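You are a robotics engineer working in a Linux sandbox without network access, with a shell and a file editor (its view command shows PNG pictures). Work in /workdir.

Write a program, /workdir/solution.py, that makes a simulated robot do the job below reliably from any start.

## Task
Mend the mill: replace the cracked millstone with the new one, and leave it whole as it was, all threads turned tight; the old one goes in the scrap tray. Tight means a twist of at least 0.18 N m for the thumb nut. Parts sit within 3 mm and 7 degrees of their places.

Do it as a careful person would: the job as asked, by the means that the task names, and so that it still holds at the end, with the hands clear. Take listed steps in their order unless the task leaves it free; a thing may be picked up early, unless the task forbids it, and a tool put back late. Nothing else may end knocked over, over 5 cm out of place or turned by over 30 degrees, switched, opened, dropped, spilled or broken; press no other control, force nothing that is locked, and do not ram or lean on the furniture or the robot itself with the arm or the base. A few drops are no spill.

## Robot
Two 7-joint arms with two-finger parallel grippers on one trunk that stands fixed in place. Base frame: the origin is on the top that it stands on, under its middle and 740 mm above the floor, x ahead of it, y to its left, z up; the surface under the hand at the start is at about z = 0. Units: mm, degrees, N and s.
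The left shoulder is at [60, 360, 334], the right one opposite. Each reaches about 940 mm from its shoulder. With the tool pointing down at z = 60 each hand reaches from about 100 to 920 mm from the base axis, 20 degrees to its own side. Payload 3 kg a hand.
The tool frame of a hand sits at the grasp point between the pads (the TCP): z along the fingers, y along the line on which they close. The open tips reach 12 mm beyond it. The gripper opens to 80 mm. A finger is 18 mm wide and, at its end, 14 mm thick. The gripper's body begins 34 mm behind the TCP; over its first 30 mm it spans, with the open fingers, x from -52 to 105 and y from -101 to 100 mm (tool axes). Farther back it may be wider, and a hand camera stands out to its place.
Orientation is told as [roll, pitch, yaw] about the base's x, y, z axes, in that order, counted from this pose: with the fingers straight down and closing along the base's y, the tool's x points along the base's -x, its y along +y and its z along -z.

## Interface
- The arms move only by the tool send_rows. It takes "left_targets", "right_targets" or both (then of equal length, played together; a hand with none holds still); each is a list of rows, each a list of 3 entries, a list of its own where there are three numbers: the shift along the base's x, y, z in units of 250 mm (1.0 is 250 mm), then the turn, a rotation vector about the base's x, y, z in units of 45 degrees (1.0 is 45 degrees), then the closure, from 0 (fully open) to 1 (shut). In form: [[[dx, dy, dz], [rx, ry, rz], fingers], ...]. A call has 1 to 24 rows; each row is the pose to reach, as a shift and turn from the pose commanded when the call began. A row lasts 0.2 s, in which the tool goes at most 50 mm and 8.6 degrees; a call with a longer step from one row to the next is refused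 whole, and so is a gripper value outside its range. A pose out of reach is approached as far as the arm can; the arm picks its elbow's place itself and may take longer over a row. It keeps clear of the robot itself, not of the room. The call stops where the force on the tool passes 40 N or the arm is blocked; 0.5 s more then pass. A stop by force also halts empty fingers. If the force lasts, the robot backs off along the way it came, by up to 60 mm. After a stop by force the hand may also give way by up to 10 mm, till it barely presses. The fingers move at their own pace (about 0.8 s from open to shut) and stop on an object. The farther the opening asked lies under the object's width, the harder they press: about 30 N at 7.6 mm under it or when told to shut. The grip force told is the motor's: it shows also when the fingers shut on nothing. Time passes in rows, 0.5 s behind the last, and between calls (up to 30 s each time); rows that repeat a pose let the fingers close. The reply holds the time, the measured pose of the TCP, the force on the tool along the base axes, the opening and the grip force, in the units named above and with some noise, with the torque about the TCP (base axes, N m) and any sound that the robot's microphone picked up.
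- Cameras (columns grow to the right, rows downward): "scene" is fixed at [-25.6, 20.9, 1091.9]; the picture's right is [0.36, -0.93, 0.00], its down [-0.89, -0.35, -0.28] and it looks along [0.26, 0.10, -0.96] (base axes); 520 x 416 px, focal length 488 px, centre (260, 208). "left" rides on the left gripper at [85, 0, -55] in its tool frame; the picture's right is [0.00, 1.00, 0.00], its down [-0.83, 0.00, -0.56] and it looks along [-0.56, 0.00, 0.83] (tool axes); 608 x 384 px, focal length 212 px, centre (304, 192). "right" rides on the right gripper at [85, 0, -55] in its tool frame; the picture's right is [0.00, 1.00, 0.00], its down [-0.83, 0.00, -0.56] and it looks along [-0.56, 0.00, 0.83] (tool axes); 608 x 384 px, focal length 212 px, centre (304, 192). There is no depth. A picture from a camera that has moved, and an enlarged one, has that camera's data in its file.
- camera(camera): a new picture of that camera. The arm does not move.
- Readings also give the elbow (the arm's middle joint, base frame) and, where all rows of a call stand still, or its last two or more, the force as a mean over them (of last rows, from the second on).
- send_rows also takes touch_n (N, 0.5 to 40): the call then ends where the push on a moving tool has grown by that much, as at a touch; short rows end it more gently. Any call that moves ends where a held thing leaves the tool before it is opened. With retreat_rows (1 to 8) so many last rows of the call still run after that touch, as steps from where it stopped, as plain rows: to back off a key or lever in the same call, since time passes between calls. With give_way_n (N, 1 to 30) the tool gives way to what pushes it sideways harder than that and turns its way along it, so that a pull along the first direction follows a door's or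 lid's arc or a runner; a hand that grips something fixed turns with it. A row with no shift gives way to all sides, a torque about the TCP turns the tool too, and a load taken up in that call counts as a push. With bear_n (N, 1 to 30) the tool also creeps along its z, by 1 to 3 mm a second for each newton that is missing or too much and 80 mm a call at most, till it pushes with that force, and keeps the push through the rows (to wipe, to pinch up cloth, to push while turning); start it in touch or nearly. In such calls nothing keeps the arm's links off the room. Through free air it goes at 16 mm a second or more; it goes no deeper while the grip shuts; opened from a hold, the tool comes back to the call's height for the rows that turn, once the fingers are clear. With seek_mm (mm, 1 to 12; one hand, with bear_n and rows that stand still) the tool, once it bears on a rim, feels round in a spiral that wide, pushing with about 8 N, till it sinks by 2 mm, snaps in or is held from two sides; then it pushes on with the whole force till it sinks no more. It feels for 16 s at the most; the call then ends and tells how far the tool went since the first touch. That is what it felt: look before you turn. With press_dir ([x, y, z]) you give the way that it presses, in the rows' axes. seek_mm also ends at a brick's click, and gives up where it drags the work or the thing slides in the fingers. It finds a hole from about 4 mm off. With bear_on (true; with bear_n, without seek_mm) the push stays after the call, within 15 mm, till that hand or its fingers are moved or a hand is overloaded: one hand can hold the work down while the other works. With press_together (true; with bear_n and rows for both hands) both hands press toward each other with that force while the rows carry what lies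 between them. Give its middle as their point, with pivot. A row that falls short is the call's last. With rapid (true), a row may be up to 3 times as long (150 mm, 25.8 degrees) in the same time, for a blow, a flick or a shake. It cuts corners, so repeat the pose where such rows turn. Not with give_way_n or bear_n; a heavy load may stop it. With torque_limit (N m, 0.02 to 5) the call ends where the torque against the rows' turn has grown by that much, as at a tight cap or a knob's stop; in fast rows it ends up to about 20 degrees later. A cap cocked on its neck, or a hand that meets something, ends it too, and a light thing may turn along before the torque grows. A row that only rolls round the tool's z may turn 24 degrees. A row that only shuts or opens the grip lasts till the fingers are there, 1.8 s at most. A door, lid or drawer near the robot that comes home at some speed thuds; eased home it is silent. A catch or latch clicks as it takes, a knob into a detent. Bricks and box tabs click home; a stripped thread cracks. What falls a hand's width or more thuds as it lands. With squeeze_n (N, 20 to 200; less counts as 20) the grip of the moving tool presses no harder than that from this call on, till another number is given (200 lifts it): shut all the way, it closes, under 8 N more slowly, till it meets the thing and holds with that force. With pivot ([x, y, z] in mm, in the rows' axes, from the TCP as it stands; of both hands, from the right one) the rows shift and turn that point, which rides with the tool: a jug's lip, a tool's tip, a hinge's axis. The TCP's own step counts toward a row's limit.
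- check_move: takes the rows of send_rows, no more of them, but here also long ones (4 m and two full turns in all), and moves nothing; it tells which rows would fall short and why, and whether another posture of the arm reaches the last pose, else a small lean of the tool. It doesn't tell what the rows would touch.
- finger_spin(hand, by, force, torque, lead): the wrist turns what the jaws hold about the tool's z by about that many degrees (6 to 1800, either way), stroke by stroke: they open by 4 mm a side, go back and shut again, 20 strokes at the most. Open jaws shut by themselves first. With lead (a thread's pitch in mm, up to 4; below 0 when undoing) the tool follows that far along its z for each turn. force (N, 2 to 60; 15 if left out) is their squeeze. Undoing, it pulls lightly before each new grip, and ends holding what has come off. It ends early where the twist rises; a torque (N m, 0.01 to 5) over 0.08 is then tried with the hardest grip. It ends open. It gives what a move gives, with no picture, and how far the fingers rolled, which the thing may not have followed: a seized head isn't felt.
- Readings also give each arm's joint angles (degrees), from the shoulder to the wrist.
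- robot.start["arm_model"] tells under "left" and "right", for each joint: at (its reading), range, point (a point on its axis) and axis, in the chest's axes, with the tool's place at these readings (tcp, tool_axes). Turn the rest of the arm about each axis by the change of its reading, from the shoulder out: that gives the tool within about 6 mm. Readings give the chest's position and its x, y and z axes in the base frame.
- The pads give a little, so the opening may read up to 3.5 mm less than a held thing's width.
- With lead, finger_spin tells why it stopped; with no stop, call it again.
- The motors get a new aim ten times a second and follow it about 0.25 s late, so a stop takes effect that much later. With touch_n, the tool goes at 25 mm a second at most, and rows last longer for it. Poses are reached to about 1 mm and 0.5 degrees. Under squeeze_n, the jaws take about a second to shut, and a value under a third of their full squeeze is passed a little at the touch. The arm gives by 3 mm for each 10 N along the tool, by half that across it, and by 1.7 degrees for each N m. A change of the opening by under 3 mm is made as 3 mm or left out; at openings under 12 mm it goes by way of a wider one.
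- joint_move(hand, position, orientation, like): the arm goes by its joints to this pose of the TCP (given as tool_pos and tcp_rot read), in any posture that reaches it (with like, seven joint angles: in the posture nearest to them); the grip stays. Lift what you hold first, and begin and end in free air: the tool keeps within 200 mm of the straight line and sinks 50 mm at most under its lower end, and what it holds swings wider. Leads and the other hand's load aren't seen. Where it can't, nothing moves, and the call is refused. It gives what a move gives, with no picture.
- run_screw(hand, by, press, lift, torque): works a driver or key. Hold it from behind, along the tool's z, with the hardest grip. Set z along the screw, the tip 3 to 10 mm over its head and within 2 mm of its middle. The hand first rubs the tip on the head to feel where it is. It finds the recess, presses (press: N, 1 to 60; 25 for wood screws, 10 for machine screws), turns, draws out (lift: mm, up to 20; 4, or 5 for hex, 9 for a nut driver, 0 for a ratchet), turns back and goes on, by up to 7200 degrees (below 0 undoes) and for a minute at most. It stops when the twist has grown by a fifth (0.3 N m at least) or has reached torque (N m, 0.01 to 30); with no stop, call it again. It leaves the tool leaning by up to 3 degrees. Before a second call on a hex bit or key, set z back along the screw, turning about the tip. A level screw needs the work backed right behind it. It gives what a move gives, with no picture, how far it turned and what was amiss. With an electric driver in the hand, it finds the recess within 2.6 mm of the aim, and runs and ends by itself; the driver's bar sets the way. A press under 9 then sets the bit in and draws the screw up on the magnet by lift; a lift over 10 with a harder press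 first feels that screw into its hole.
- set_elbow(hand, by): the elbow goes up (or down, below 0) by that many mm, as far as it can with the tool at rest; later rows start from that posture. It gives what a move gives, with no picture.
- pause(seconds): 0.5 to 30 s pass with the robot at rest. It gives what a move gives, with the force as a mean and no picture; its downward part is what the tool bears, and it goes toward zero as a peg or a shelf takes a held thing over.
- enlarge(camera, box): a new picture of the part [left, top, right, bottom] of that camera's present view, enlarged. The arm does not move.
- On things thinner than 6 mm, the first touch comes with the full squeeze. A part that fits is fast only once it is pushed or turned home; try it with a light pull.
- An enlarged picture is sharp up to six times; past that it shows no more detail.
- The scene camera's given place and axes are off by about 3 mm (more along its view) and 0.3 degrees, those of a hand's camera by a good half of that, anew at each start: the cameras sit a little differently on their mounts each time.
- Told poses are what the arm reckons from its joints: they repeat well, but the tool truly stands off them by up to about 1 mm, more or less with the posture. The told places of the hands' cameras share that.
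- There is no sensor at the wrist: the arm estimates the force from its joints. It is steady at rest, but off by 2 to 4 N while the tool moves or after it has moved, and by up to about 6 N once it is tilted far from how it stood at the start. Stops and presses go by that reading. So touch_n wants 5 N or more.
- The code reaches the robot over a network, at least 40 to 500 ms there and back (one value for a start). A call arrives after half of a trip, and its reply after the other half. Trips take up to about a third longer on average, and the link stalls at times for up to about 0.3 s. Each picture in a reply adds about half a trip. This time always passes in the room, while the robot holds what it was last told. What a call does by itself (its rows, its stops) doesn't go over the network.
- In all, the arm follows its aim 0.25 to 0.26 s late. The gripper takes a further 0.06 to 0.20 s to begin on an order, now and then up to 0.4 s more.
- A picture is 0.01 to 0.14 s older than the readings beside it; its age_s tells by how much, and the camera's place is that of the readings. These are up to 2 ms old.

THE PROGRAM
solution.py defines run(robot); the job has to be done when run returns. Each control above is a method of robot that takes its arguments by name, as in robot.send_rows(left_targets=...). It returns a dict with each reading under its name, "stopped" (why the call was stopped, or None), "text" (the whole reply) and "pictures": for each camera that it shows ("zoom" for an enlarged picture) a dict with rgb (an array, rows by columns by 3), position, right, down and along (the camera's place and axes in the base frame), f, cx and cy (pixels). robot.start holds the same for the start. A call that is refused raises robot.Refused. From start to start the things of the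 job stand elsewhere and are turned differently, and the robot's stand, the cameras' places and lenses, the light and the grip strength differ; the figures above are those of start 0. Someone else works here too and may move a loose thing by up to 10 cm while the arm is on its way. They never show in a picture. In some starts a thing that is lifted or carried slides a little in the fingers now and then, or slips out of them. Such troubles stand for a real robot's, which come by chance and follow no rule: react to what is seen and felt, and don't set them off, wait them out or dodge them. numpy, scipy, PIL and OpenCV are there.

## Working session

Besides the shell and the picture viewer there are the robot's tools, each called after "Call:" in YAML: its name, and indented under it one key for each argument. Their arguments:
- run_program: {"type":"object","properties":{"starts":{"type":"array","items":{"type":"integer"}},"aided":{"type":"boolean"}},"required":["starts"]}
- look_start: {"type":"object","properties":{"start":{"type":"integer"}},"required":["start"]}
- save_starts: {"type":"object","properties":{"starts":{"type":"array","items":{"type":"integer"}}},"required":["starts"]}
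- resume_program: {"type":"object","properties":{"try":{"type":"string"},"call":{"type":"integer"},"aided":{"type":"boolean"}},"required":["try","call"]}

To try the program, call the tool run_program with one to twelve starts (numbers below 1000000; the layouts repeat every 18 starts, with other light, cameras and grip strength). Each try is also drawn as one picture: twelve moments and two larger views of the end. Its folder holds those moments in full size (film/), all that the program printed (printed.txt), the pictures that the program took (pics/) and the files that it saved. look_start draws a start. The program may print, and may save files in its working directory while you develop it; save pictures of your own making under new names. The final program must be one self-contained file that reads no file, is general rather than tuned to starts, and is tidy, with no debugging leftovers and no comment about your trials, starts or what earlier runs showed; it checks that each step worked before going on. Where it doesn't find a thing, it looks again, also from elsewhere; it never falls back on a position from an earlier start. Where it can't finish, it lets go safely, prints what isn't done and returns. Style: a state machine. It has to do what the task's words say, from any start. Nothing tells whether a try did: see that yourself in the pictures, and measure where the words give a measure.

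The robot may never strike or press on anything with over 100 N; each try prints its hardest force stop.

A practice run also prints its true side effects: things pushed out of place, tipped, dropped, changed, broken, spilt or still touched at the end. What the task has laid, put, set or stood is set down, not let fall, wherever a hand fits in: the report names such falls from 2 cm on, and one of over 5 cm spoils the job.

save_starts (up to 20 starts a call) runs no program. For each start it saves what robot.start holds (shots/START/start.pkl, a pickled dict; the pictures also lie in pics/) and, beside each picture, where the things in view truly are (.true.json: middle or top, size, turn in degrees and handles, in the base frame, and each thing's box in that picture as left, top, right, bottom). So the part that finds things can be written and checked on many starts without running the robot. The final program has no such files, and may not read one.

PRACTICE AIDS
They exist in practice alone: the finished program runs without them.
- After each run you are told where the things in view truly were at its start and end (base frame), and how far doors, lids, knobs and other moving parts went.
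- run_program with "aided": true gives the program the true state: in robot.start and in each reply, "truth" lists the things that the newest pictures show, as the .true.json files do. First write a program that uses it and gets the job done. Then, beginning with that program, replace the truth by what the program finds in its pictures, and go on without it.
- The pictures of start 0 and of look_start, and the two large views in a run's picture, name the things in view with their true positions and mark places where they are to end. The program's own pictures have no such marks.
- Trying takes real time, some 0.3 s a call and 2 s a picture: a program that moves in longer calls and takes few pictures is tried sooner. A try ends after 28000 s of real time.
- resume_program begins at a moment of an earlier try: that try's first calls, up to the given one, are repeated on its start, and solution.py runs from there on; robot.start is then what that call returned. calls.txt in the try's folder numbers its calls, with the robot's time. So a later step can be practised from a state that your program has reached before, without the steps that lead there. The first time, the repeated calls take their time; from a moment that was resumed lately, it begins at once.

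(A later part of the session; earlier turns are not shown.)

```bash
cd /workdir; sed -n 330,660p src/40_job.py
```

```text
                return self.decide
        self.tries = 0
        if name == NUT and threaded:
            return self.screw_on if self.is_next(NUT) and not self.jammed else self.unscrew
        return self.lift

    def lift(self):
        arm, room, name, grip = self.arm, self.room, self.part, self.grip
        room.handled.add(name)
        arm.jaws(0)
        if isinstance(grip, Pinch) and arm.width > 5:
            grip = grip._replace(width=arm.width)
        if not -3.5 < arm.width - grip.width < 2.5:
            raise Trouble(f'the jaws did not shut on the {name}')
        if name in (CRANK, RUNNER) and name in room.stack() and room.seated(name):
            self.spins[name] = grip.spin
        arm.held, arm.grip = name, grip
        self.awkward += [room.poses.pop(name)] * (not self.fitting)
        self.tight = self.jammed = False
        self.back_out(step=12)
        if isinstance(grip, Grip):
            self.check_grip()
        self.fitting = self.fitting and abs(arm.grip.tilt - STONE_TILT * (name in (OLD, NEW))) < 9
        return self.after_taking

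    def check_grip(self):
        """See how the part sits in the fingers; one that has slid far is not fitted from this grip."""
        grip = self.eye.check_grip()
        if grip is None or length(np.subtract(grip[:3], self.grip[:3])) > 5:
            self.fitting = False
        self.arm.grip = grip or self.arm.grip

    def slide(self):
        """Draw a stone that no grip can reach into the open, with the shut fingertips on its top."""
        arm, room, name = self.arm, self.room, self.part
        self.nudges += 1
        pose = room.poses[name]
        ends = pose + at(shifted(at((0, 0), yaw=np.arange(0, 360, 10)[:, None]), np.array([50, 90, 130])).reshape(-1, 6))
        rim = np.pad(SHAPES[name].hull, ((0, 0), (0, 1)))
        least, costs = min(5, room.clearance(pose, rim, [name]) - 0.5), self.spot_costs(name, ends)
        ends = [(costs[k], ends[k]) for k in np.argsort(costs)
                if room.clearance(between(pose, [ends[k]], 10, 1), rim, [name]).min() >= least][:8]
        options = []
        for (cost, end), off, yaw, tilt in itertools.product(ends, (0, 16), range(0, 360, 20), (0, 25)):
            press = shifted(at(pose, 29 + tilt / 12, bearing(pose - room.poses[MILL]), tilt), off, turn=yaw)
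            options.append(Option(cost + off + tilt, [shifted(press, up=65), press, press + end - pose], hand_spheres(0), None))
        arm.opening = 80
        hover, press, end = self.travel(options, [name]).poses
        if self.look_at(name) and apart(room.poses[name], pose) < 5:
            arm.jaws(0)
            self.way_out = [hover]
            arm.go(shifted(press, up=14))
            if not arm.feel(shifted(press, up=-6)) or abs(arm.pose[2] - press[2]) > 2.3:
                raise Trouble(f'the fingertips did not come to rest on the {name}')
            self.way_out = []
            arm.move(arm.aim + end - press, step=10, bear_n=10, press_dir=[0, 0, -1])
            room.poses[name] = room.poses[name] + at(arm.pose - press)
            arm.go(shifted(arm.aim, up=65))
            arm.jaws(80)
            self.look_at(name)
        return self.decide

    def push_in(self):
        """Push the old stone, which leans on the tray's rim, down into the tray with the shut fingertips."""
        arm, room, options = self.arm, self.room, []
        self.nudges += 1
        pose, middle = room.poses[OLD], SHAPES[OLD].centre(room.poses[OLD])
        way = bearing(room.poses[TRAY][:3] - middle)
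        way += wrap(pose[3] - way, 180) * (not upright(pose))
        for turn in range(0, 360, 30):
            start, end = (shifted(at(middle, 47, way), ahead, turn=turn) for ahead in (-52, 10))
            options.append(Option(abs(wrap(turn, 180)) / 3, [shifted(start, up=65), start, end], hand_spheres(0), None))
        arm.opening = 0
        _, start, end = self.travel(options, [OLD]).poses
        if not arm.feel(start):
            arm.feel(end)
        arm.go(shifted(arm.aim, up=90))
        arm.jaws(80)
        self.look_at(OLD)
        self.look_at(TRAY)
        return self.decide

    # Setting down

    def spot_costs(self, name, spots):
        """How ill each pose on the table suits the part."""
        room, arm = self.room, self.arm
        hull = place(SHAPES[name].hull[::3], spots)
        free = np.minimum(room.distance(hull, [name]), room.inside(hull) - 60).min(1)
        costs = 0.1 * (apart(spots, room.poses[MILL]) + apart(spots, arm.aim)) + 1.2 * np.maximum(0, 70 - free) + 1e3 * (free < 20)
        costs += (0.4 if name in (OLD, NEW) else 0.15) * np.abs(apart(spots, arm.shoulder) - 480)
        costs += 60 * sum(apart(spots, other) < 70 for other in self.awkward)
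        if name in (OLD, NEW):
            places, index = np.unique(spots[:, :2], axis=0, return_inverse=True)
            hands = at(places[:, None], LOWEST + 1, arm.azimuth(places)[:, None] + np.arange(-100, 171, 30), STONE_TILT)
            costs += 10 * np.maximum(0, 25 - room.ease_of_taking(arm, name, hands))[index]
        if name != NEW and NEW in room.poses and NEW not in room.stack():
            costs += np.maximum(0, 220 - apart(spots, room.poses[NEW]))
        return costs + 1e3 * (apart(spots, room.poses.get(TRAY, room.poses[MILL])) < 90)

    def standing(self, spot, yaw, lean, floor=0):
        """The pose of the hand in which its load, leaning so, touches a floor at a spot."""
        grip = self.arm.grip
        work = grip.hand_pose(SHAPES[self.part].resting(at(spot, 0, yaw, lean, grip.spin), floor))
        return shifted(work, up=max(0, floor + LOWEST - 1 - work[2]))

    def set_down(self, work, floor):
        """Lower the load until it stands or the hand may go no lower, let go, draw back and see where it lies."""
        arm, name = self.arm, self.part
        short = place(SHAPES[name].hull, arm.grip.part_pose(work))[:, 2].min() - floor
        arm.go(shifted(work, up=18), step=25)
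        if arm.feel(shifted(work, up=-3 if short > 5 else -10)) and arm.pose[2] > work[2] + 12:
            raise Trouble(f'the {name} met something on its way down')
        pose = arm.grip.part_pose(arm.pose)
        self.room.poses[name] = at(pose, floor, heading(pose)) if abs(pose[4]) < 40 else pose
        arm.release()
        self.back_out()
        self.look_at(name)
        return self.decide

    def set_aside(self):
        """Put the part on a free spot; one that will not stand up yet goes where the next grip can right it."""
        arm, room, name = self.arm, self.room, self.part
        mill, grip = room.poses[MILL], arm.grip
        radius, angle, turn = grid((*range(140, 330, 30), 370, 430, 500), range(0, 360, 12), range(-60, 151, 30)).T
        spots = at(shifted(at(mill, yaw=angle), radius), 0, arm.azimuth(mill) + turn, 0, grip.spin)
        spots = spots[(np.abs(apart(spots, arm.shoulder) - 520) < 260) & (room.inside(spots[:, :3]) > 80)]
        costs = self.spot_costs(name, spots)
        best = np.argsort(costs)[:600]
        spots, costs, lean = spots[best], costs[best], wrap(grip.least_lean)
        if abs(lean) > 25:
            hands = at(spots[:, None], LOWEST + 3, spots[:, 3:4] + (0, 180), (50, -25) if lean > 0 else (-25, 50))
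            costs += 10 * np.maximum(0, 20 - room.ease_of_taking(arm, name, hands))
        spheres = np.vstack([hand_spheres(grip.opening), load_spheres(name, grip)])
        works = [self.standing(spot, spot[3], lean) for spot in spots]
        hover, work = self.travel([Option(cost, [shifted(work, up=65), work], spheres, grip) for cost, work in zip(costs, works)]).poses
        self.way_out = [hover]
        return self.set_down(work, 0)

    def scrap(self):
        """Lay the old stone in the tray.  It is held aslant, and leant to clear the rim; its low edge then touches first."""
        arm, room = self.arm, self.room
        tray, grip, options = room.poses[TRAY], arm.grip, []
        spheres = hand_spheres(72)
        for yaw, lean, off, short in itertools.product(range(0, 360, 15), (-15, -25, -7, 0),
                                                       ((0, 0), (22, 0), (-22, 0), (0, 12), (0, -12)), (0, 10)):
            work = shifted(self.standing(shifted(tray, *off), tray[3] + yaw, lean, TRAY_FLOOR), up=short)
            cost = abs(lean + 15) + 0.5 * np.hypot(*off) + 10 * short
            options.append(Option(cost, [shifted(work, 70, up=110), shifted(work, up=60), work], spheres, grip))
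        option = self.travel(options)
        if not self.look_at(TRAY) or apart(*(place(SHAPES[TRAY].hull, pose) for pose in (tray, room.poses[TRAY]))).max() > 9:
            return self.after_taking
        _, hover, work = option.poses + at(room.poses[TRAY] - tray)
        arm.go(hover, step=30)
        self.way_out = [shifted(work, up=80)]
        return self.set_down(work, TRAY_FLOOR)

    def fit(self):
        """Thread the part on the spindle and lower it to its seat, feeling for the way in where it catches."""
        arm, room, name = self.arm, self.room, self.part
        options = []
        for turn in range(0, 360, PARTS[name].period):
            work = arm.grip.hand_pose(room.seat(name, turn))
            options.append(Option(60 * (name == RUNNER and turn > 0), [self.over_spindle(work, arm.grip), work],
                                  hand_spheres(arm.width + 14), arm.grip))
        hover, work = self.travel(options, room.stack() + [SPINDLE]).poses
        seat = at(room.seat(name), PARTS[name].seat + THREAD * (name == NUT), work[3] + arm.grip.spin)
        self.check_grip()
        if not self.fitting:
            return self.set_aside
        self.way_out = [hover]
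        work = arm.grip.hand_pose(seat)
        arm.go(shifted(work, up=SPINDLE_TOP - seat[2] + 12), step=20)
        for _ in range(4):
            touched = arm.feel(shifted(work, up=-8))
            if arm.pose[2] > work[2] + 2:
                self.check_grip()
                work = arm.grip.hand_pose(seat)
            if touched and arm.pose[2] < work[2] + 3.5:
                break
            arm.send([arm.aim] * 2, bear_n=8, seek_mm=4, press_dir=[0, 0, -1])
        else:
            self.studied = False
            raise Trouble(f'the {name} does not go home')
        room.poses[name] = seat
        if name == NUT:
            arm.held = arm.grip = None
            return self.screw_on
        arm.release()
        self.back_out(step=20)
        self.look_at(name)
        return self.decide

    # The thread

    def on_nut(self, yaw, risen=None):
        """The pose of the hand on the nut, when that has risen so far from its seat."""
        room = self.room
        height = room.poses[NUT][2] if risen is None else PARTS[NUT].seat + np.clip(risen, 0, THREAD)
        return at(room.poses[MILL], height + PARTS[NUT].holds[0].z + 4, yaw)

    def stroke_range(self):
        """The widest range of yaws that the hand can sweep on the nut."""
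        arm, room = self.arm, self.room
        yaws = arm.azimuth(room.poses[MILL]) + 45 + np.arange(-140, 141, 10.)
        clear = room.clearance(self.on_nut(yaws), hand_spheres(44), room.stack() + [SPINDLE]) > 6
        spans = [(a, b) for a in range(0, len(yaws), 2) for b in range(a + 6, len(yaws), 2) if clear[a:b + 1].all()]
        reaches = functools.cache(lambda end: arm.can_follow([self.on_nut(yaws[end])]))
        for a, b in sorted(spans, key=lambda span: span[0] - span[1]):
            if reaches(a) and reaches(b):
                return yaws[a], yaws[b]
        raise Trouble('the hand has no room to turn the nut')

    def stroke(self, start, end, **options):
        """Go back to one yaw with the jaws open, shut them, and turn the nut to the other."""
        arm, room, back = self.arm, self.room, self.on_nut(start)
        self.way_out = [shifted(self.on_nut(end), up=50)]
        if not arm.near(back):
            arm.jaws(41)
            arm.go(self.on_nut(arm.aim[3]), back, turn=23)
        if arm.opening:
            arm.jaws(0)
        if abs(arm.width - PARTS[NUT].holds[0].width) > 3.5:
            raise Trouble('the jaws did not shut on the nut')
        arm.move(shifted(back, up=PITCH * (end - start) / 360 - 0.8 * (end < start), turn=end - start), turn=23, **options)
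        room.poses[NUT][2] = PARTS[NUT].seat + np.clip(self.risen() + PITCH * (arm.pose[3] - start) / 360, 0, THREAD)

    def risen(self):
        return self.room.poses[NUT][2] - PARTS[NUT].seat

    def unscrew(self):
        low, high = self.stroke_range()
        for _ in range(int(360 * (THREAD / PITCH + 4) / (high - low))):
            self.stroke(low, high)
            if self.risen() > THREAD - 0.3 and self.comes_off():
                return self.lift
        raise Trouble('the nut does not come off')

    def comes_off(self):
        """Pull lightly on the nut: on its thread it holds the hand back."""
        arm = self.arm
        aim, before = arm.aim, arm.pose[2]
        arm.move(shifted(aim, up=3), step=1)
        if arm.pose[2] - before > 2:
            return True
        arm.move(aim)
        return False

    def screw_on(self):
        """Run the nut down by long strokes, and let the wrist's own strokes tighten it."""
        arm = self.arm
        low, high = self.stroke_range()
        start, stops = np.clip(arm.aim[3], low + 20, high), 0
        while self.risen() > PITCH * ((start - low) / 360 + 0.2) and stops < 3:
            self.stroke(start, low, torque_limit=TWIST)
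            start, stops = high, stops + bool(arm.stopped)
        arm.jaws(41)
        yaw = np.clip(arm.azimuth(arm.aim) + 100, low, high)
        self.way_out = [shifted(self.on_nut(yaw), up=60)]
        arm.go(self.on_nut(yaw), turn=23)
        felt = 0
        for _ in range(8):
            arm.read(self.robot.finger_spin(hand=arm.hand, by=360, torque=TWIST, lead=PITCH, force=30))
            felt += 'torque' in arm.stopped
            if felt == 2:
                break
        self.tight = felt == 2
        arm.jaws(50)
        arm.go(shifted(arm.aim, up=60))
        self.way_out = []
        if not self.tight:
            raise Trouble('the nut does not get tight')
        return self.inspect

    # Ending

    def inspect(self):
        """See that the nut is down on the crank, and the old stone in the tray."""
        room, turns = self.room, np.arange(0, 360, 15)
        mill = room.poses[MILL]
        self.travel(self.viewpoints(at(mill, 215, self.arm.aim[3] + turns), np.abs(wrap(turns))))
        if not self.look_at(NUT) or room.built() < len(ORDER):
            return self.decide
        if self.risen():
            self.tight, self.jammed = False, True
            raise Trouble('the nut is not down on the crank')
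        self.travel(self.viewpoints(at(room.poses[TRAY], *grid((260, 330, 400), turns, (34, 15)).T), itertools.repeat(0)))
        self.done = self.look_at(TRAY) and self.look_at(OLD) and room.scrapped()
        return None if self.done else self.decide

    def recover(self):
        """Get the hand out into free air; a part that is still held is set aside, one that has slipped is sought."""
        arm = self.arm
        if arm.held and not arm.holds():
            self.lost[arm.held] = arm.grip.part_pose(arm.pose)
        else:
            self.failed += self.planned
        if not arm.holds():
            arm.release()
        self.withdraw()
        if MILL not in self.room.poses:
            return self.survey if self.views else self.clear_left_arm
        self.fitting = False
        return self.after_taking if arm.held else self.decide

    def finish(self):
        """Put down what is held, lift the hand clear, and tell what is not done."""
        arm, room = self.arm, self.room
        for step in (self.recover, self.set_aside, self.recover):
            try:
                if not self.done and (arm.held or step == self.recover):
                    step()
            except (Trouble, self.robot.Refused):
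                pass
        if not self.done:
            built = room.built() if MILL in room.poses else 0
            left = [f'the {name} is not on the mill' for name in ORDER[built:]]
            left += ['the nut is not tight'] * (not self.tight) + ['the cracked millstone is not in the tray'] * (not room.scrapped())
            print(f"Not done: {'; '.join(left) or 'the last check'}.  Last trouble: {self.trouble}.")


def run(robot):
    Job(robot).run()
```

```bash
cd /workdir; cat src/25_sight.py
```

```text
# ---------------------------------------------------------------- Sight

# What a camera can see of a thing, in the thing's own frame: points on its edges with the
# way that these run, and points on its faces with their colours.
Marks = namedtuple('Marks', 'points runs faces colours')
Found = namedtuple('Found', 'pose score')


def best_of(finds):
    return max(finds, key=lambda found: found.score)


def around(guess):
    return lambda offset: shifted(guess, *offset.T)


def rays(points, eye):
    """Points along the lines of sight from each point to the eye."""
    far = length(eye - points)[:, None]
    return points[:, None] + (eye - points)[:, None] * np.minimum(np.geomspace(1, 300, 45) / far, 0.8)[..., None]


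class View:
    """A picture from a hand's camera, with the maps that shapes are matched against."""

    def __init__(self, picture, arm, mount):
        self.told = np.array(picture['position']), np.array([picture[axis] for axis in ('right', 'down', 'along')])
        self.f, self.centre = picture['f'], np.array([picture['cx'], picture['cy']]) - 0.5
        self.turned = arm.turned
        self.load = arm.held and (arm.held, arm.grip.part_pose(arm.pose))
        self.remount(mount)
        red, green, blue = np.moveaxis(np.log(picture['rgb'].astype(np.float32) + 8), -1, 0)
        self.tone = np.dstack([(red + green + blue) / 3, red - green, green - blue])
        self.likeness = self.sort_colours()
        self.open = self.beside_fingers(arm)
        self.contrasts = {}

    def remount(self, mount):
        """Correct the camera's place by a shift and a turn, given in the frame of the hand's pose."""
        self.position = self.told[0] + self.turned @ mount[:3]
        self.axes = Rotation.from_rotvec(self.turned @ mount[3:], degrees=True).apply(self.told[1])

    def sort_colours(self):
        """How much each pixel is like each colour, going by how it differs from wood as bright as it."""
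        light, warm, yellow = np.moveaxis(cv2.GaussianBlur(self.tone, (0, 0), 0.8), -1, 0)
        redder = warm - 0.33 * yellow - 0.06
        yellower = yellow + 0.5 * (np.maximum(light, 4.2) - 4.85) - 0.42
        wood = ramp(np.abs(yellower), 0.22, 0.12) * ramp(np.abs(redder), 0.1, 0.06)
        green, pale = ramp(redder, -0.08, -0.2), ramp(yellower, -0.06, -0.2)
        return np.array([wood, green, ramp(yellower, 0.06, 0.25), pale * (1 - green) * ramp(redder, 0.03, -0.02),
                         pale * (1 - green) * ramp(light, 4.6, 4.1), pale * ramp(redder, -0.03, 0.02),
                         ramp(redder, 0.06, 0.15), 1 - wood])

    def beside_fingers(self, arm):
        """The mask of the pixels that the hand leaves free."""
        mask = np.zeros(self.tone.shape[:2], np.uint8)
        mask[3:-3, 3:-3] = 1
        around = rotation(at((0, 0), 0, *grid(range(0, 360, 30), range(15, 180, 30)).T))[..., 2]
        for *centre, radius in finger_spheres(arm.width):
            ball = self.project(place(centre + radius * around, arm.pose))
            cv2.fillConvexPoly(mask, cv2.convexHull(ball.astype(np.int32)), 0)
        return mask

    def project(self, points):
        seen = (points - self.position) @ self.axes.T
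        return self.centre + self.f * seen[..., :2] / np.maximum(seen[..., 2:], 1)

    def scale(self, point):
        """Pixels to the mm at a point."""
        return self.f / max(20, (point - self.position) @ self.axes[2])

    def index(self, pixels):
        column, row = np.moveaxis(np.clip(pixels + 0.5, 0, np.array(self.open.shape[::-1]) - 1).astype(int), -1, 0)
        return row, column

    def shows(self, points):
        return self.open[self.index(self.project(points))] > 0

    def like(self, colours, points):
        """How much the picture is of these colours at the points."""
        return self.likeness[(colours - WOOD, *self.index(self.project(points)))]

    def busy(self, points):
        """Whether the picture shows something other than wood close to the points."""
        wood = ndimage.minimum_filter(self.likeness[0], 2 * int(20 * self.f / self.position[2]) + 1)
        return self.shows(points) & (wood[self.index(self.project(points))] < 0.4)

    def project_edges(self, marks, poses):
        """Where the edges lie in the picture, and their normals there."""
        pixels = self.project(place(marks.points, poses))
        run = self.project(place(marks.points + 0.1 * marks.runs, poses)) - pixels
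        return pixels, run[..., ::-1] * (1, -1) / (length(run)[..., None] + 1e-9)

    def contrast(self, blur, pixels, normals):
        """The squared colour contrast across and along edges with these normals."""
        blur = 1.3 ** np.clip(round(np.log(blur) / np.log(1.3)), 0, 10)
        if blur not in self.contrasts:
            image = cv2.GaussianBlur(self.tone * np.float32([1, 2, 1.5]), (0, 0), blur) * np.float32(2.5 * blur)
            gy, gx = np.gradient(image, axis=(0, 1))
            self.contrasts[blur] = np.dstack([(gx * gx).sum(-1), (gx * gy).sum(-1), (gy * gy).sum(-1)])
        xx, xy, yy = np.moveaxis(cv2.remap(self.contrasts[blur], pixels.astype(np.float32), None, cv2.INTER_LINEAR), -1, 0)
        nx, ny = np.moveaxis(normals, -1, 0)
        across = xx * nx * nx + 2 * xy * nx * ny + yy * ny * ny
        return across, xx + yy - across

    def evidence(self, marks, poses, tolerance):
        """For each pose: how many edge and face marks the picture bears out, and how many it shows."""
        pixels, normals = self.project_edges(marks, poses)
        across, along = self.contrast(tolerance * self.scale(poses[:, :3].mean(0)), pixels, normals)
        edges, spots = self.open[self.index(pixels)], self.index(self.project(place(marks.faces, poses)))
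        faces = self.open[spots]
        return np.array([(edges * (across - along) / (across + along + 0.04)).sum(1), edges.sum(1),
                         (faces * self.likeness[(marks.colours - WOOD, *spots)]).sum(1), faces.sum(1)])


def rate(sightings, poses, tolerance):
    """How well the pictures agree with each pose: near 0 for chance, up to 1."""
    scores = []
    for some in np.array_split(poses, len(poses) // 2000 + 1):
        edges, edge_count, faces, face_count = sum(view.evidence(marks, some, tolerance) for view, marks in sightings)
        doubt = 15 + 0.05 * sum(len(marks.points) for _, marks in sightings)
        scores.append(edges / (edge_count + doubt) * (0.5 + 0.5 * faces / (face_count + 2)))
    return np.concatenate(scores)


def snap(sightings, unpack, start, slack, reaches):
    """Draw the edges of a shape onto those of the pictures.

    unpack turns the figures that are sought into a pose; slack is how far each of them is
    likely to be from 0; reaches are the mm within which edges are sought, round by round.
    """
    figures, steps = np.array(start, float), np.linspace(-1, 1, 31)
    for reach in reaches:
        pose, matches = unpack(figures), []
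        for view, marks in sightings:
            pixels, normals = view.project_edges(marks, pose)
            scale = view.scale(place(marks.points, pose).mean(0))
            trials = pixels[:, None] + max(reach * scale, 2) * steps[:, None] * normals[:, None]
            across, along = view.contrast(reach * scale / 5, trials, normals[:, None])
            strength = np.sqrt(np.maximum(across - along, 0))
            best = np.arange(len(pixels)), np.argmax(strength * (1 - 0.5 * steps ** 2), 1)
            weights = strength[best] / (strength[best] + 0.25) * (np.abs(steps[best[1]]) < 1) / max(0.2 * reach * scale, 0.4)
            matches.append((view, marks.points, trials[best], normals * weights[:, None]))

        def misses(trial):
            pose = unpack(trial)
            gaps = np.concatenate([np.sum((view.project(place(points, pose)) - targets) * normals, 1)
                                   for view, points, targets, normals in matches])
            return np.append(np.sign(gaps) * np.sqrt(np.log1p(gaps ** 2)), 2 * trial / slack)

        figures = optimize.least_squares(misses, figures, max_nfev=8, x_scale=slack).x
    return figures


class Matcher:
    """Fits the shapes of the things to views."""

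    def __init__(self, room):
        self.room = room

    def marks(self, name, pose, eye, shown):
        """The marks that the thing does not hide from the eye itself, and that pass the test shown."""
        shape = SHAPES[name]

        def visible(points, notes):
            lines = rays(place(points, pose), eye)
            keep = (shape.distance(local(lines, pose)).min(1) > -0.15) & shown(lines)
            return points[keep], notes[keep]

        return Marks(*visible(*shape.edges(local(eye, pose))), *visible(shape.faces, shape.colours))

    def outline(self, name, pose):
        """The marks that a thing shows from above."""
        return self.marks(name, pose, pose[:3] + (0, 0, 2e3), lambda lines: True)

    def sightings(self, name, views, pose):
        """For each view that shows the thing, the marks that nothing else hides."""
        def shown(lines):
            clear = self.room.distance(lines, [name], 8) - np.minimum(8, length(lines - lines[:, :1]) / 25)
            if view.load and view.load[0] != name:
                clear = np.minimum(clear, SHAPES[view.load[0]].distance(local(lines, view.load[1])) - 2)
            return (clear.min(1) > -0.5) & view.shows(lines[:, 0])

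        found = []
        for view in views:
            marks = self.marks(name, pose, view.position, shown)
            if len(marks.points) > 8:
                found.append((view, marks))
        return found

    def doubted(self, name, view, found):
        """A find, marked down for the edges of known things that it ought to hide and that the view still shows."""
        shape, against = SHAPES[name], 0
        for other, pose in self.room.poses.items():
            if other != name and apart(pose, found.pose) < SHAPES[other].radius + 150:
                for _, marks in self.sightings(other, [view], pose):
                    hidden = shape.distance(local(rays(place(marks.points, pose), view.position), found.pose)).min(1) < 1
                    if hidden.any():
                        marks = marks._replace(points=marks.points[hidden], runs=marks.runs[hidden])
                        against += max(0, view.evidence(marks, pose[None], 1)[0, 0]) * SHAPES[other].spacing / shape.spacing
        return found._replace(score=found.score - against / (15 + len(self.outline(name, found.pose).points)))

    def spin(self, name, views, pose, tolerance):
        """How far a thing that is mostly round is spun from the pose, going by its other edges."""
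        marks, half = self.outline(name, pose), (PARTS[name].period if name in PARTS else 360) / 2
        keyed = np.abs(np.sum(marks.points * marks.runs, 1)) > 0.15 * length(marks.points[:, :2])
        keyed &= np.abs(marks.runs[:, 2]) < 0.1
        if not keyed.any():
            return 0
        marks, spins = marks._replace(points=marks.points[keyed], runs=marks.runs[keyed]), np.arange(-half, half, 3)
        return spins[np.argmax(rate([(view, marks) for view in views], shifted(pose, spin=spins), tolerance))]

    def track(self, name, views, unpack, offsets, slack, step):
        """Choose among offsets, which unpack turns into poses, and draw the best onto the edges."""
        offset = np.zeros(6)
        for reaches in ((), (1.5 * step, step), (0.7 * step, 0.5 * step)):
            if reaches and slack[5] >= 45:
                offset[5] += self.spin(name, views, unpack(offset), 0.4 * reaches[0])
            sightings = self.sightings(name, views, unpack(offset))
            if not sightings:
                return Found(unpack(offset), 0)
            if reaches:
                offset = snap(sightings, unpack, offset, np.maximum(slack, 0.01), reaches)
            else:
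                offset += offsets[np.argmax(rate(sightings, unpack(offsets), 0.6 * step))]
        return Found(unpack(offset), rate(sightings, unpack(offset)[None], 0.25 * step)[0])

    def settle(self, name, views, guess):
        """Track a thing that lies about where and how it is thought to."""
        step, tilted = SHAPES[name].spacing / 2 + 0.5, not upright(guess)
        if not tilted and not self.room.threaded(guess) and guess[[2, 4]].any():
            guess = at(guess, guess[2], heading(guess))
            guess = next(iter(SHAPES[name].laid_on(self.room.relief(name), guess[None])), guess)
        shifts, rises, leans = step * np.arange(-5, 6), [0], np.arange(-1, 2) * 8 if tilted else [0]
        turns = np.arange(-4, 5) * min(4, 500 / SHAPES[name].radius) if tilted or name not in ROUND else np.zeros(1)
        spin = 60 if name in SQUARED else 10 * tilted * (name == CRANK)
        slack = [20, 20, 3 * (tilted or guess[2] > 1), 20 * turns.any(), 6 * tilted, spin]
        if self.room.threaded(guess) and not tilted:
            step, shifts, rises = 1.5, (-1.5, 0, 1.5), np.arange(-9, 9.1, 1.5)
            slack = [1, 1, 6, slack[3], 2 * (name == CRANK), spin]
        pose, score = self.track(name, views, around(guess), grid(shifts, shifts, rises, turns, leans, [0]), slack, step)
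        return Found(pose, score if name not in PARTS or self.room.possible(name, pose) else score / 2)

    def vetted(self, name, views, found):
        """A find, marked down where much of a part is out of view, or where its telltale colour is lacking."""
        pose, score = found
        if name in PARTS:
            score *= ramp(np.any([view.shows(place(SHAPES[name].hull, pose)) for view in views], 0).mean(), 0.1, 0.8)
        if name in TELLTALES:
            colour = TELLTALES[name]
            shares = [share for view, marks in self.sightings(name, views, pose)
                      for share in view.like(colour, place(marks.faces[marks.colours == colour], pose))]
            score *= 1 if sum(shares) > 0.15 * len(shares) + 1 else 0.4
        return Found(pose, score)

    def in_fingers(self, name, views, grip, hand):
        """Track a held part, which may have slid or swung between the pads."""
        def unpack(offset):
            return Grip(*np.add(grip, offset).T).part_pose(hand)

        shifts, leans = np.arange(-10, 10.1, 1.25), np.arange(-24, 25, 4)
        return self.track(name, views, unpack, grid(shifts, [0], shifts, [0], leans, [0]), [2, 0.5, 6, 3, 3, 0], 1.25)

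    def sweep(self, name, views, groups, count=5, turn=45):
        """Try groups of poses, each of one tilt and spin, and settle the likeliest that differ in place or by a turn."""
        shape, scores, best = SHAPES[name], [], []
        groups = [poses for poses in groups if len(poses)]
        if not groups:
            return []
        for poses in groups:
            marks = Marks(*(part[::len(part) // 60 + 1] for part in self.outline(name, poses[0])))
            scores.append(rate([(view, marks) for view in views], poses, shape.spacing / 2 + 1))
        poses, scores = np.vstack(groups), np.concatenate(scores)
        centres = shape.centre(poses)
        while len(best) < count and scores.max() > 0:
            k = np.argmax(scores)
            scores[(apart(centres, centres[k]) < min(shape.radius / 2, 45)) & (np.abs(wrap(poses - poses[k])[:, 3:]).max(1) < turn)] = 0
            best.append(self.vetted(name, views, self.settle(name, views, poses[k])))
        return sorted(best, key=lambda found: -found.score)

    def spots(self, name, views, middle=None, reach=np.inf):
        """The places within reach of a middle that lie open to the views, with something other than bare table there."""
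        room, step = self.room, SHAPES[name].spacing + 2
        spots = at(grid(np.arange(-60, 900, step), np.arange(-800, 800, step)), 15)[:, :3]
        spots = spots[(room.inside(spots) > -15) & (middle is None or apart(spots, middle) < reach)]
        tops, wanted = spots + room.relief()(spots)[:, None] * (0, 0, 1), np.zeros(len(spots), bool)
        for view in views:
            busy = view.busy(tops) & ~wanted
            wanted[busy] = room.distance(rays(tops[busy], view.position)[:, 20::2], reach=0).min(1) > 0
        return spots[wanted]

    def lying(self, name, spots, stances, relief=None):
        """For each stance, the poses in which the thing may rest at the spots: on a relief, or else on the table."""
        shape = SHAPES[name]
        for tilt, spin in stances:
            yaws = np.arange(0, 180 if name == TRAY else 360, np.clip(1000 / shape.radius, 5, 20))
            group = []
            for yaw in [0] if name in ROUND and tilt % 180 == 0 else yaws:
                poses = shape.resting(shape.centred(at((0, 0), 0, yaw, tilt, spin))) + at(spots)
                group.append(shape.laid_on(relief, poses) if relief else poses)
            yield np.vstack(group)

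    def ways_to_lie(self, name, spots):
        """Rounds of groups of poses: on the spindle, on the table and, for a part that may have fallen, on or by other things."""
        room, gaps = self.room, self.room.distance(spots)
        if name not in room.handled:
            return [self.hanging(name), self.lying(name, spots[gaps > 8], [(0, 0)])]
        stances, near = [(0, 0), *PARTS[name].fallen], gaps < SHAPES[name].radius
        by_things = spots[(near | (room.relief()(spots) > 0)) & (apart(spots, room.poses[MILL]) > 15)]
        return [self.hanging(name), self.lying(name, spots[~near], stances),
                self.lying(name, by_things, [*stances, *PARTS[name].leaning], room.relief())]

    def identify(self, name, view, guess):
        """Tell from a close view how a thing lies that seems to be at about a pose."""
        shape, finds = SHAPES[name], [self.vetted(name, [view], self.settle(name, [view], guess))]
        if name in self.room.handled:
            spots = self.spots(name, [view], shape.centre(guess), 0.7 * shape.radius)
            finds += self.sweep(name, [view], itertools.chain(*self.ways_to_lie(name, spots)), 20, 25)[:4]
        return best_of(self.doubted(name, view, found) for found in finds)

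    def hanging(self, name):
        """Groups of poses in which a part may sit or hang on the spindle, above what is there."""
        if name not in PARTS or any(PARTS[other].seat >= PARTS[name].seat for other in self.room.stack()):
            return
        heights = np.arange(PARTS[name].seat - 1, SPINDLE_TOP - 2, 3)
        for tilt in (0,) if name in (NUT, RUNNER) else (0, 12, 22):
            yaws = range(0, 360, 6) if name == CRANK else range(0, 360, 30) if tilt else [0]
            yield at(self.room.poses[MILL]) + grid((-2, 0, 2), (-2, 0, 2), heights, yaws, [tilt], [0])

    def table(self, views):
        """The pose of the table, by its edges; it takes clear evidence to put its middle far from the mill."""
        marks, found = Marks(*(part[::4] for part in self.outline(TABLE, np.zeros(6)))), []
        for shifts in (np.arange(-60, 61, 20), np.arange(-480, 481, 30)):
            poses = [at(self.room.poses[MILL][:2] + grid(shifts, shifts), yaw=yaw) for yaw in range(0, 180, 3)]
            support = [sum(view.evidence(marks, some, 15)[0] for view in views) for some in poses]
            found.append(self.settle(TABLE, views, np.vstack(poses)[np.argmax(support)]))
        near, far = found
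        return far if far.score > near.score + 0.12 else near

    def calibrate(self, views):
        """Fit the mill's pose and the mount of the camera to close views from several sides."""
        mill, sightings = self.room.poses[MILL], []
        for name in [MILL] + [name for name in self.room.stack() if name != CRANK]:
            pose = self.room.poses[name]
            for view, marks in self.sightings(name, views, pose):
                points, ahead = (local(place(points, pose), mill) for points in (marks.points, marks.points + marks.runs))
                sightings.append((view, marks._replace(points=points, runs=ahead - points)))

        def unpack(figures):
            for view in views:
                view.remount(figures[3:])
            return mill + at(figures, yaw=figures[2])

        figures = snap(sightings, unpack, np.zeros(9), np.array([10, 10, 10, 2, 2, 2, 0.2, 0.2, 0.2]), (4, 3, 2, 1.5, 1, 1))
        return unpack(figures), figures[3:]


class Eye:
    """The camera on one hand."""

    PLAUSIBLE, SURE, PLAIN = 0.15, 0.27, 0.42
    ASPECT = 608 / 384

    def __init__(self, robot, arm, matcher):
        self.robot, self.arm, self.matcher = robot, arm, matcher
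        self.mount = np.zeros(6)
        self.whole = self.taken_at = None

    def picture(self):
        hand = self.arm.hand
        self.whole, self.taken_at = View(self.robot.camera(camera=hand)['pictures'][hand], self.arm, self.mount), self.arm.pose
        return self.whole

    def zoom(self, name, pose, margin=18):
        """An enlarged picture of a thing; the box is aimed by way of the last whole picture."""
        points = place(local(place(SHAPES[name].hull, pose), self.arm.pose), self.taken_at)
        size, pixels = np.array(self.whole.open.shape[::-1]), self.whole.project(points)
        low, high = np.clip([pixels.min(0), pixels.max(0)], 0, size)
        half = np.max((high - low) / 2 / (self.ASPECT, 1)) + margin * self.whole.scale(points.mean(0))
        half = np.clip(half, size[1] / 12, size[1] / 2) * np.array([self.ASPECT, 1])
        middle = np.clip((low + high) / 2, half, size - half)
        box = [int(round(side)) for side in (*(middle - half), *(middle + half))]
        return View(self.robot.enlarge(camera=self.arm.hand, box=box)['pictures']['zoom'], self.arm, self.mount)

    def check(self, name, guess):
        """Look closely at a thing that is thought to lie about so."""
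        view = self.zoom(name, guess)
        return self.matcher.doubted(name, view, self.matcher.settle(name, [view], guess))

    def check_grip(self):
        """The grip as the camera shows it, or None where the part is not where it should be."""
        name, grip, hand = self.arm.held, self.arm.grip, self.arm.pose
        found = self.matcher.in_fingers(name, [self.zoom(name, grip.part_pose(hand), 10)], grip, hand)
        if found.score < self.SURE:
            return None
        seen = Grip.of(hand, found.pose, grip.width)
        return seen._replace(aside=0, spin=grip.spin + wrap(seen.spin - grip.spin) * (name != RUNNER))

    def hunt(self, name, views, middle=None, reach=np.inf):
        """Seek a thing in whole views, and look closely at the likeliest places."""
        matcher, shape, best, seen = self.matcher, SHAPES[name], Found(middle, 0), []
        handled = name in matcher.room.handled
        for groups in matcher.ways_to_lie(name, matcher.spots(name, views, middle, reach)):
            for pose, score in matcher.sweep(name, views, groups, 6, 360 if handled else 45)[:3]:
                if score > self.PLAUSIBLE and not any(length(shape.centre(pose) - centre) < shape.radius / 2 for centre in seen):
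                    seen += [shape.centre(pose)] * handled
                    best = best_of([best, matcher.identify(name, self.zoom(name, pose, 18 + handled * shape.radius / 3), pose)])
                if best.score > self.PLAIN:
                    return best
        return best

    def find(self, name, pose):
        """Where a thing that lay at this pose is at rest, by two pictures that agree; or None."""
        misses, enough = 0, self.PLAIN
        for _ in range(8):
            found = self.check(name, pose)
            if found.score < enough:
                other, enough = self.hunt(name, [self.picture()], pose, 150), self.SURE
                if other.score > found.score + 0.04 * (found.score > self.SURE):
                    found = other
            if found.score < self.SURE:
                misses += 1
                if misses == 2:
                    break
            elif agree(name, found.pose, pose):
                return found.pose
            else:
                pose = found.pose
        return None


def agree(name, one, other):
    """Whether two poses put a thing in the same place."""
    ends = [(0, 0, 0), (0, 0, 20), (82 * (name == CRANK), 0, 0)]
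    turned = name in SQUARED and upright(one) and abs(wrap(heading(one) - heading(other), 90)) > 6
    return np.all(np.abs(place(ends, one) - place(ends, other)) < (2.5, 2.5, 6)) and not turned
```

```bash
cd /workdir/dev; python mkresume.py 031_start149 193; ls ../runs | tail -30; cat lg.sh
```

```text
recover 193 {'part': 'runner stone', 'fitting': False, 'studied': True, 'tight': False} ['mill', 'leaflet', 'thumb nut', 'crank', 'scrap tray', 'cracked millstone', 'new millstone', 'runner stone'] []
029_start132
029_start136
029_start137
029_start139
029_start141
030_start111
030_start114
030_start118
030_start119
030_start121
030_start123
030_start129
030_start132
030_start136
030_start137
030_start139
030_start141
031_start144
031_start145
031_start146
031_start147
031_start148
031_start149
031_start151
031_start153
031_start155
031_start156
031_start158
031_start161
032_start149
#!/bin/sh
# usage: lg.sh run t0 t1 [grep -v pattern]
awk -v a=$2 -v b=$3 '{t=substr($0,2,6)+0; if (t>=a && t<=b) print}' /workdir/runs/$1/log.txt | grep -v -E "${4:-^$}" | sed -e 's/  */ /g' -e 's/truetilt/tt/' -e 's/stop send_rows stopped in//' -e 's/(right hand): //' -e 's/the force on the tool changed by as much as was asked; the commanded pose now l\?/touch/' -e 's/; the commanded pose is now t[a-z ]*//' -e 's/ [0-9.]*s$//' -e 's/\. / /g' -e 's/-0 /0 /g' -e 's/ 0 0 \]/]/g' -e 's/ millstone//' -e 's/runner stone/runner/' -e 's/thumb nut/nut/' | cut -c1-170
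```

```bash
cd /workdir/dev; ls ../runs/032_start149; ./lg.sh 032_start149 0 9999 | head -40; cat ../runs/032_start149/printed.txt | head -20; cat ../src/90_dev.py | head -80
```

```text
calls.txt
dev.pkl
film
film.png
log.txt
pics
printed.txt
solution.py
[ 435.7 c 2 p 1] elbow gap 460 [ 310.2 -149.9 324 ] [ 26.3 87 71.4 78 -47.6 79.6 74 ]
[ 450.8 c 17 p 1] FINISH runner 
[ 450.8 c 17 p 1] END done True
start [187. 275.  35.  20.  35.   0.] [310.2, -149.9, 324.0] [26.3, 87.0, 71.4, 78.0, -47.6, 79.6, 74.0] 
right hand would fall short: row 1 (row 1: the arm would meet the robot's body; short by 46.0 mm and 0.0 degrees; no clear posture reaches the last pose from here; it does with the tool turned by [5.0, 13.0, -6.0] degrees about the base axes)
['time: 436.6', 'right_tool_pos: [187.2, 275.2, 34.9]', 'right_tcp_rot: [0.1, 34.9, 19.9]', 'right_contact_force: [-1.4, -0.7, 0.0]', 'right_moment: [0.1, -0.03, 0.0]', 'right_width: 80.1', 'right_grip_force: 0.0', 'right_joint angles: [26.3, 87.0, 71.4, 78.0, -47.6, 79.6, 74.0]', 'right_elbow: [310.2, -149.9, 324.0]', "right hand out of reach, approached as far as the arm can: row 1 (row 1: the arm would meet the robot's body; short by 15.0 mm and 0.0 degrees)", "right joints allow a turn about the tool's z of: [0.0, 0.0]"]
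up [187. 275.  35.  20.  35.   0.] [310.2, -149.9, 324.0] [26.3, 87.0, 71.4, 78.0, -47.7, 79.6, 74.0] 
['time: 439.4']
elbow [187. 275.  36.  20.  35.   0.] [248.0, -107.9, 424.0] [44.1, 62.1, 37.2, 80.6, -6.4, 67.5, 54.6] 
elbow [187. 275.  35.  20.  35.   0.] [181.0, -79.8, 451.0] [63.8, 54.6, 10.4, 80.3, 19.6, 69.3, 40.8] 
False
up [187. 275.  35.  20.  35.   0.] [181.0, -79.8, 451.0] [63.8, 54.6, 10.4, 80.3, 19.6, 69.3, 40.8] 
True
down [188. 274.  21.  20.  35.   0.] [182.8, -77.2, 440.0] [63.8, 56.7, 10.4, 78.8, 19.3, 69.3, 40.3] 
False
up [188. 274.  36.  20.  35.   0.] [181.9, -80.0, 450.2] [63.5, 54.8, 10.6, 79.9, 19.4, 70.1, 40.7] 
False
up [188. 274.  37.  20.  35.   0.] [181.9, -80.0, 450.2] [63.5, 54.8, 10.6, 79.9, 19.4, 70.1, 40.7] 
done True t=451 pics 1 gap 460 []


# ================= development wrapper (not part of the final program)
import pickle, time, traceback, sys
np.set_printoptions(precision=1, suppress=True, linewidth=200)
TRUE = {'thumb nut': NUT, 'mill crank': CRANK, 'runner stone': RUNNER, 'cracked millstone': OLD, 'new millstone': NEW,
        'poppy seed mill': MILL, 'scrap tray': TRAY, 'leaflet': LEAFLET}
DEV = dict(t=0., calls=0, truth={}, pics=[], job=None, states=[], short=[])
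LOG = open('log.txt', 'w')


def log(*a):
    print(f"[{DEV['t']:6.1f} c{DEV['calls']:3d} p{len(DEV['pics']):3d}]", *a, file=LOG, flush=True)


def tpose(t):
    c = t.get('centre', t.get('top'))
    p = np.array([c[0], c[1], t.get('foot_top_z', [0])[0], t['yaw'], t.get('tilt', 0), 0.])
    a, n = np.radians(p[3]), t['name']
    if n == 'mill crank': p[:2] -= 39 * np.array([np.cos(a), np.sin(a)])
    if n == 'poppy seed mill': p[:2] += 12 * np.array([-np.sin(a), np.cos(a)])
    if 'size' in t and len(t['size']) == 3 and n != 'scrap tray': p[2] = c[2] - t['size'][2] / 2
    if n in ('scrap tray', 'leaflet', 'poppy seed mill'): p[2] = 0
    return p


def miss(name, pose):
    if name not in DEV['truth'] or pose is None:
        return ''
    t = DEV['truth'][name]
    period = {TRAY: 180, NUT: 1, CRANK: 360, MILL: 360, LEAFLET: 360}.get(name, 90)
    return f"ERR {(pose - t)[:3]} yaw {wrap(heading(pose) - t[3], period):.1f} truetilt {t[4]:.0f}"


class Proxy:
    def __init__(self, robot):
        self.r, self.start, self.Refused = robot, robot.start, robot.Refused
        self.take(robot.start)

    def take(self, reply):
        DEV['t'] = reply.get('time', DEV['t'])
        for t in reply.get('truth') or []:
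            if t['name'] in TRUE and ('centre' in t or TRUE[t['name']] not in DEV['truth']):
                DEV['truth'][TRUE[t['name']]] = tpose(t)

    def __getattr__(self, name):
        def call(**k):
            DEV['calls'] += 1
            try:
                reply = getattr(self.r, name)(**k)
            except self.Refused as e:
                log('   REFUSED', name, str(e)[:200])
                raise
            self.take(reply)
            if DEV['job'] and DEV['job'].room.table is not None and 'right_elbow' in reply:
                table = DEV['job'].room.table
                side = -np.sign(local(np.zeros(3), table)[1])
                gap = TABLE_HALF[1] - side * local(np.array(reply['right_elbow']), table)[1]
                if gap < DEV.get('gap', 1e3) - 10 or gap < 110:
                    DEV['gap'] = min(gap, DEV.get('gap', 1e3))
                    log('   elbow gap', round(gap), np.array(reply['right_elbow']), np.array(reply['right_joint angles']))
            if reply.get('stopped'):
                log('   stop', name, reply['stopped'][:110], np.array(reply.get('right_tool_pos', [])), reply.get('right_width'))
            if 'seek_mm' in k or name == 'finger_spin':
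                log('   text', [l for l in reply['text'].split('\n') if not l.startswith(('left_', 'right_', 'chest', 'truth', 'time'))][:4])
            if name in ('camera', 'enlarge'):
                job = DEV['job']
                DEV['pics'].append(dict(truth=reply.get('truth'), pose=job.arm.pose, turned=job.arm.turned, width=job.arm.width, held=job.arm.held,
                                        grip=job.arm.grip and tuple(job.arm.grip), handled=set(job.room.handled), room=dict(job.room.poses), table=job.room.table, mount=job.eye.mount, call=DEV['calls'], kind=name))
            return reply
        return call


def spy(cls, name, after):
    plain = getattr(cls, name)

    @functools.wraps(plain)
    def wrapped(self, *a, **k):
        t = time.process_time()
        out = plain(self, *a, **k)
```

Call:
resume_program:
  try: "031_start149"
  call: 193
  aided: true

```text
start 149: the program ran to its end; ended at 746 s after 171 calls; force stops 0; side effects: none; picture: runs/033_start149/film.png
truly, at the start (base frame, mm): new millstone middle [291.0, 219.0, 8.0], turned -81.0 degrees; runner stone middle [360.0, 0.0, 107.0], turned -90.0 degrees; mill crank middle [360.0, -39.0, 142.0], turned -90.0 degrees; thumb nut middle [360.0, 0.0, 145.0], turned -90.0 degrees; cracked millstone middle [360.0, 0.0, 72.0], turned -90.0 degrees; scrap tray top [374.0, -234.0, 4.0], turned -72.0 degrees; leaflet middle [570.0, 282.0, 133.0], turned -93.0 degrees; scrap tray middle [374.0, -234.0, 15.0], turned -72.0 degrees; poppy seed mill middle [348.0, 0.0, 75.0], turned -90.0 degrees
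truly, at the end (base frame, mm): new millstone middle [359.0, 0.0, 72.0], turned -91.0 degrees; runner stone middle [359.0, 0.0, 106.0], turned 179.0 degrees; mill crank middle [359.0, -39.0, 142.0], turned -91.0 degrees; thumb nut middle [360.0, 0.0, 145.0], turned -78.0 degrees; cracked millstone middle [372.0, -235.0, 12.0], turned -88.0 degrees; scrap tray top [373.0, -235.0, 4.0], turned -73.0 degrees; scrap tray middle [373.0, -235.0, 15.0], turned -73.0 degrees; poppy seed mill middle [348.0, 0.0, 75.0], turned -90.0 degrees
done True t=746 pics 43 gap 394 []
```

```bash
cd /workdir/dev; python mkresume.py 031_start156 184
```

```text
decide 184 {'part': 'runner stone', 'fitting': np.True_, 'studied': True, 'tight': False} ['mill', 'leaflet', 'thumb nut', 'crank', 'scrap tray', 'cracked millstone', 'new millstone', 'runner stone'] []
```

Call:
resume_program:
  try: "031_start156"
  call: 184
  aided: true

```text
start 156: the program ran to its end; ended at 637 s after 199 calls; force stops 0; side effects: none; picture: runs/034_start156/film.png
truly, at the start (base frame, mm): new millstone middle [206.0, 210.0, 8.0], turned -46.0 degrees; runner stone middle [310.0, 50.0, 107.0], turned -90.0 degrees; mill crank middle [310.0, 11.0, 142.0], turned -90.0 degrees; thumb nut middle [310.0, 50.0, 145.0], turned -90.0 degrees; cracked millstone middle [310.0, 50.0, 72.0], turned -90.0 degrees; scrap tray top [361.0, -248.0, 4.0], turned -99.0 degrees; leaflet middle [560.0, 278.0, 133.0], turned -102.0 degrees; scrap tray middle [361.0, -248.0, 15.0], turned -99.0 degrees
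truly, at the end (base frame, mm): new millstone middle [310.0, 50.0, 72.0], turned -1.0 degrees; runner stone middle [310.0, 50.0, 106.0], turned -90.0 degrees; mill crank middle [309.0, 11.0, 142.0], turned -91.0 degrees; thumb nut middle [310.0, 50.0, 145.0], turned -97.0 degrees; cracked millstone middle [359.0, -249.0, 12.0], turned 169.0 degrees; scrap tray top [361.0, -248.0, 4.0], turned -99.0 degrees; scrap tray middle [361.0, -248.0, 15.0], turned -99.0 degrees
done True t=637 pics 50 gap 422 ['380:set_aside:the crank slipped out of t']
```

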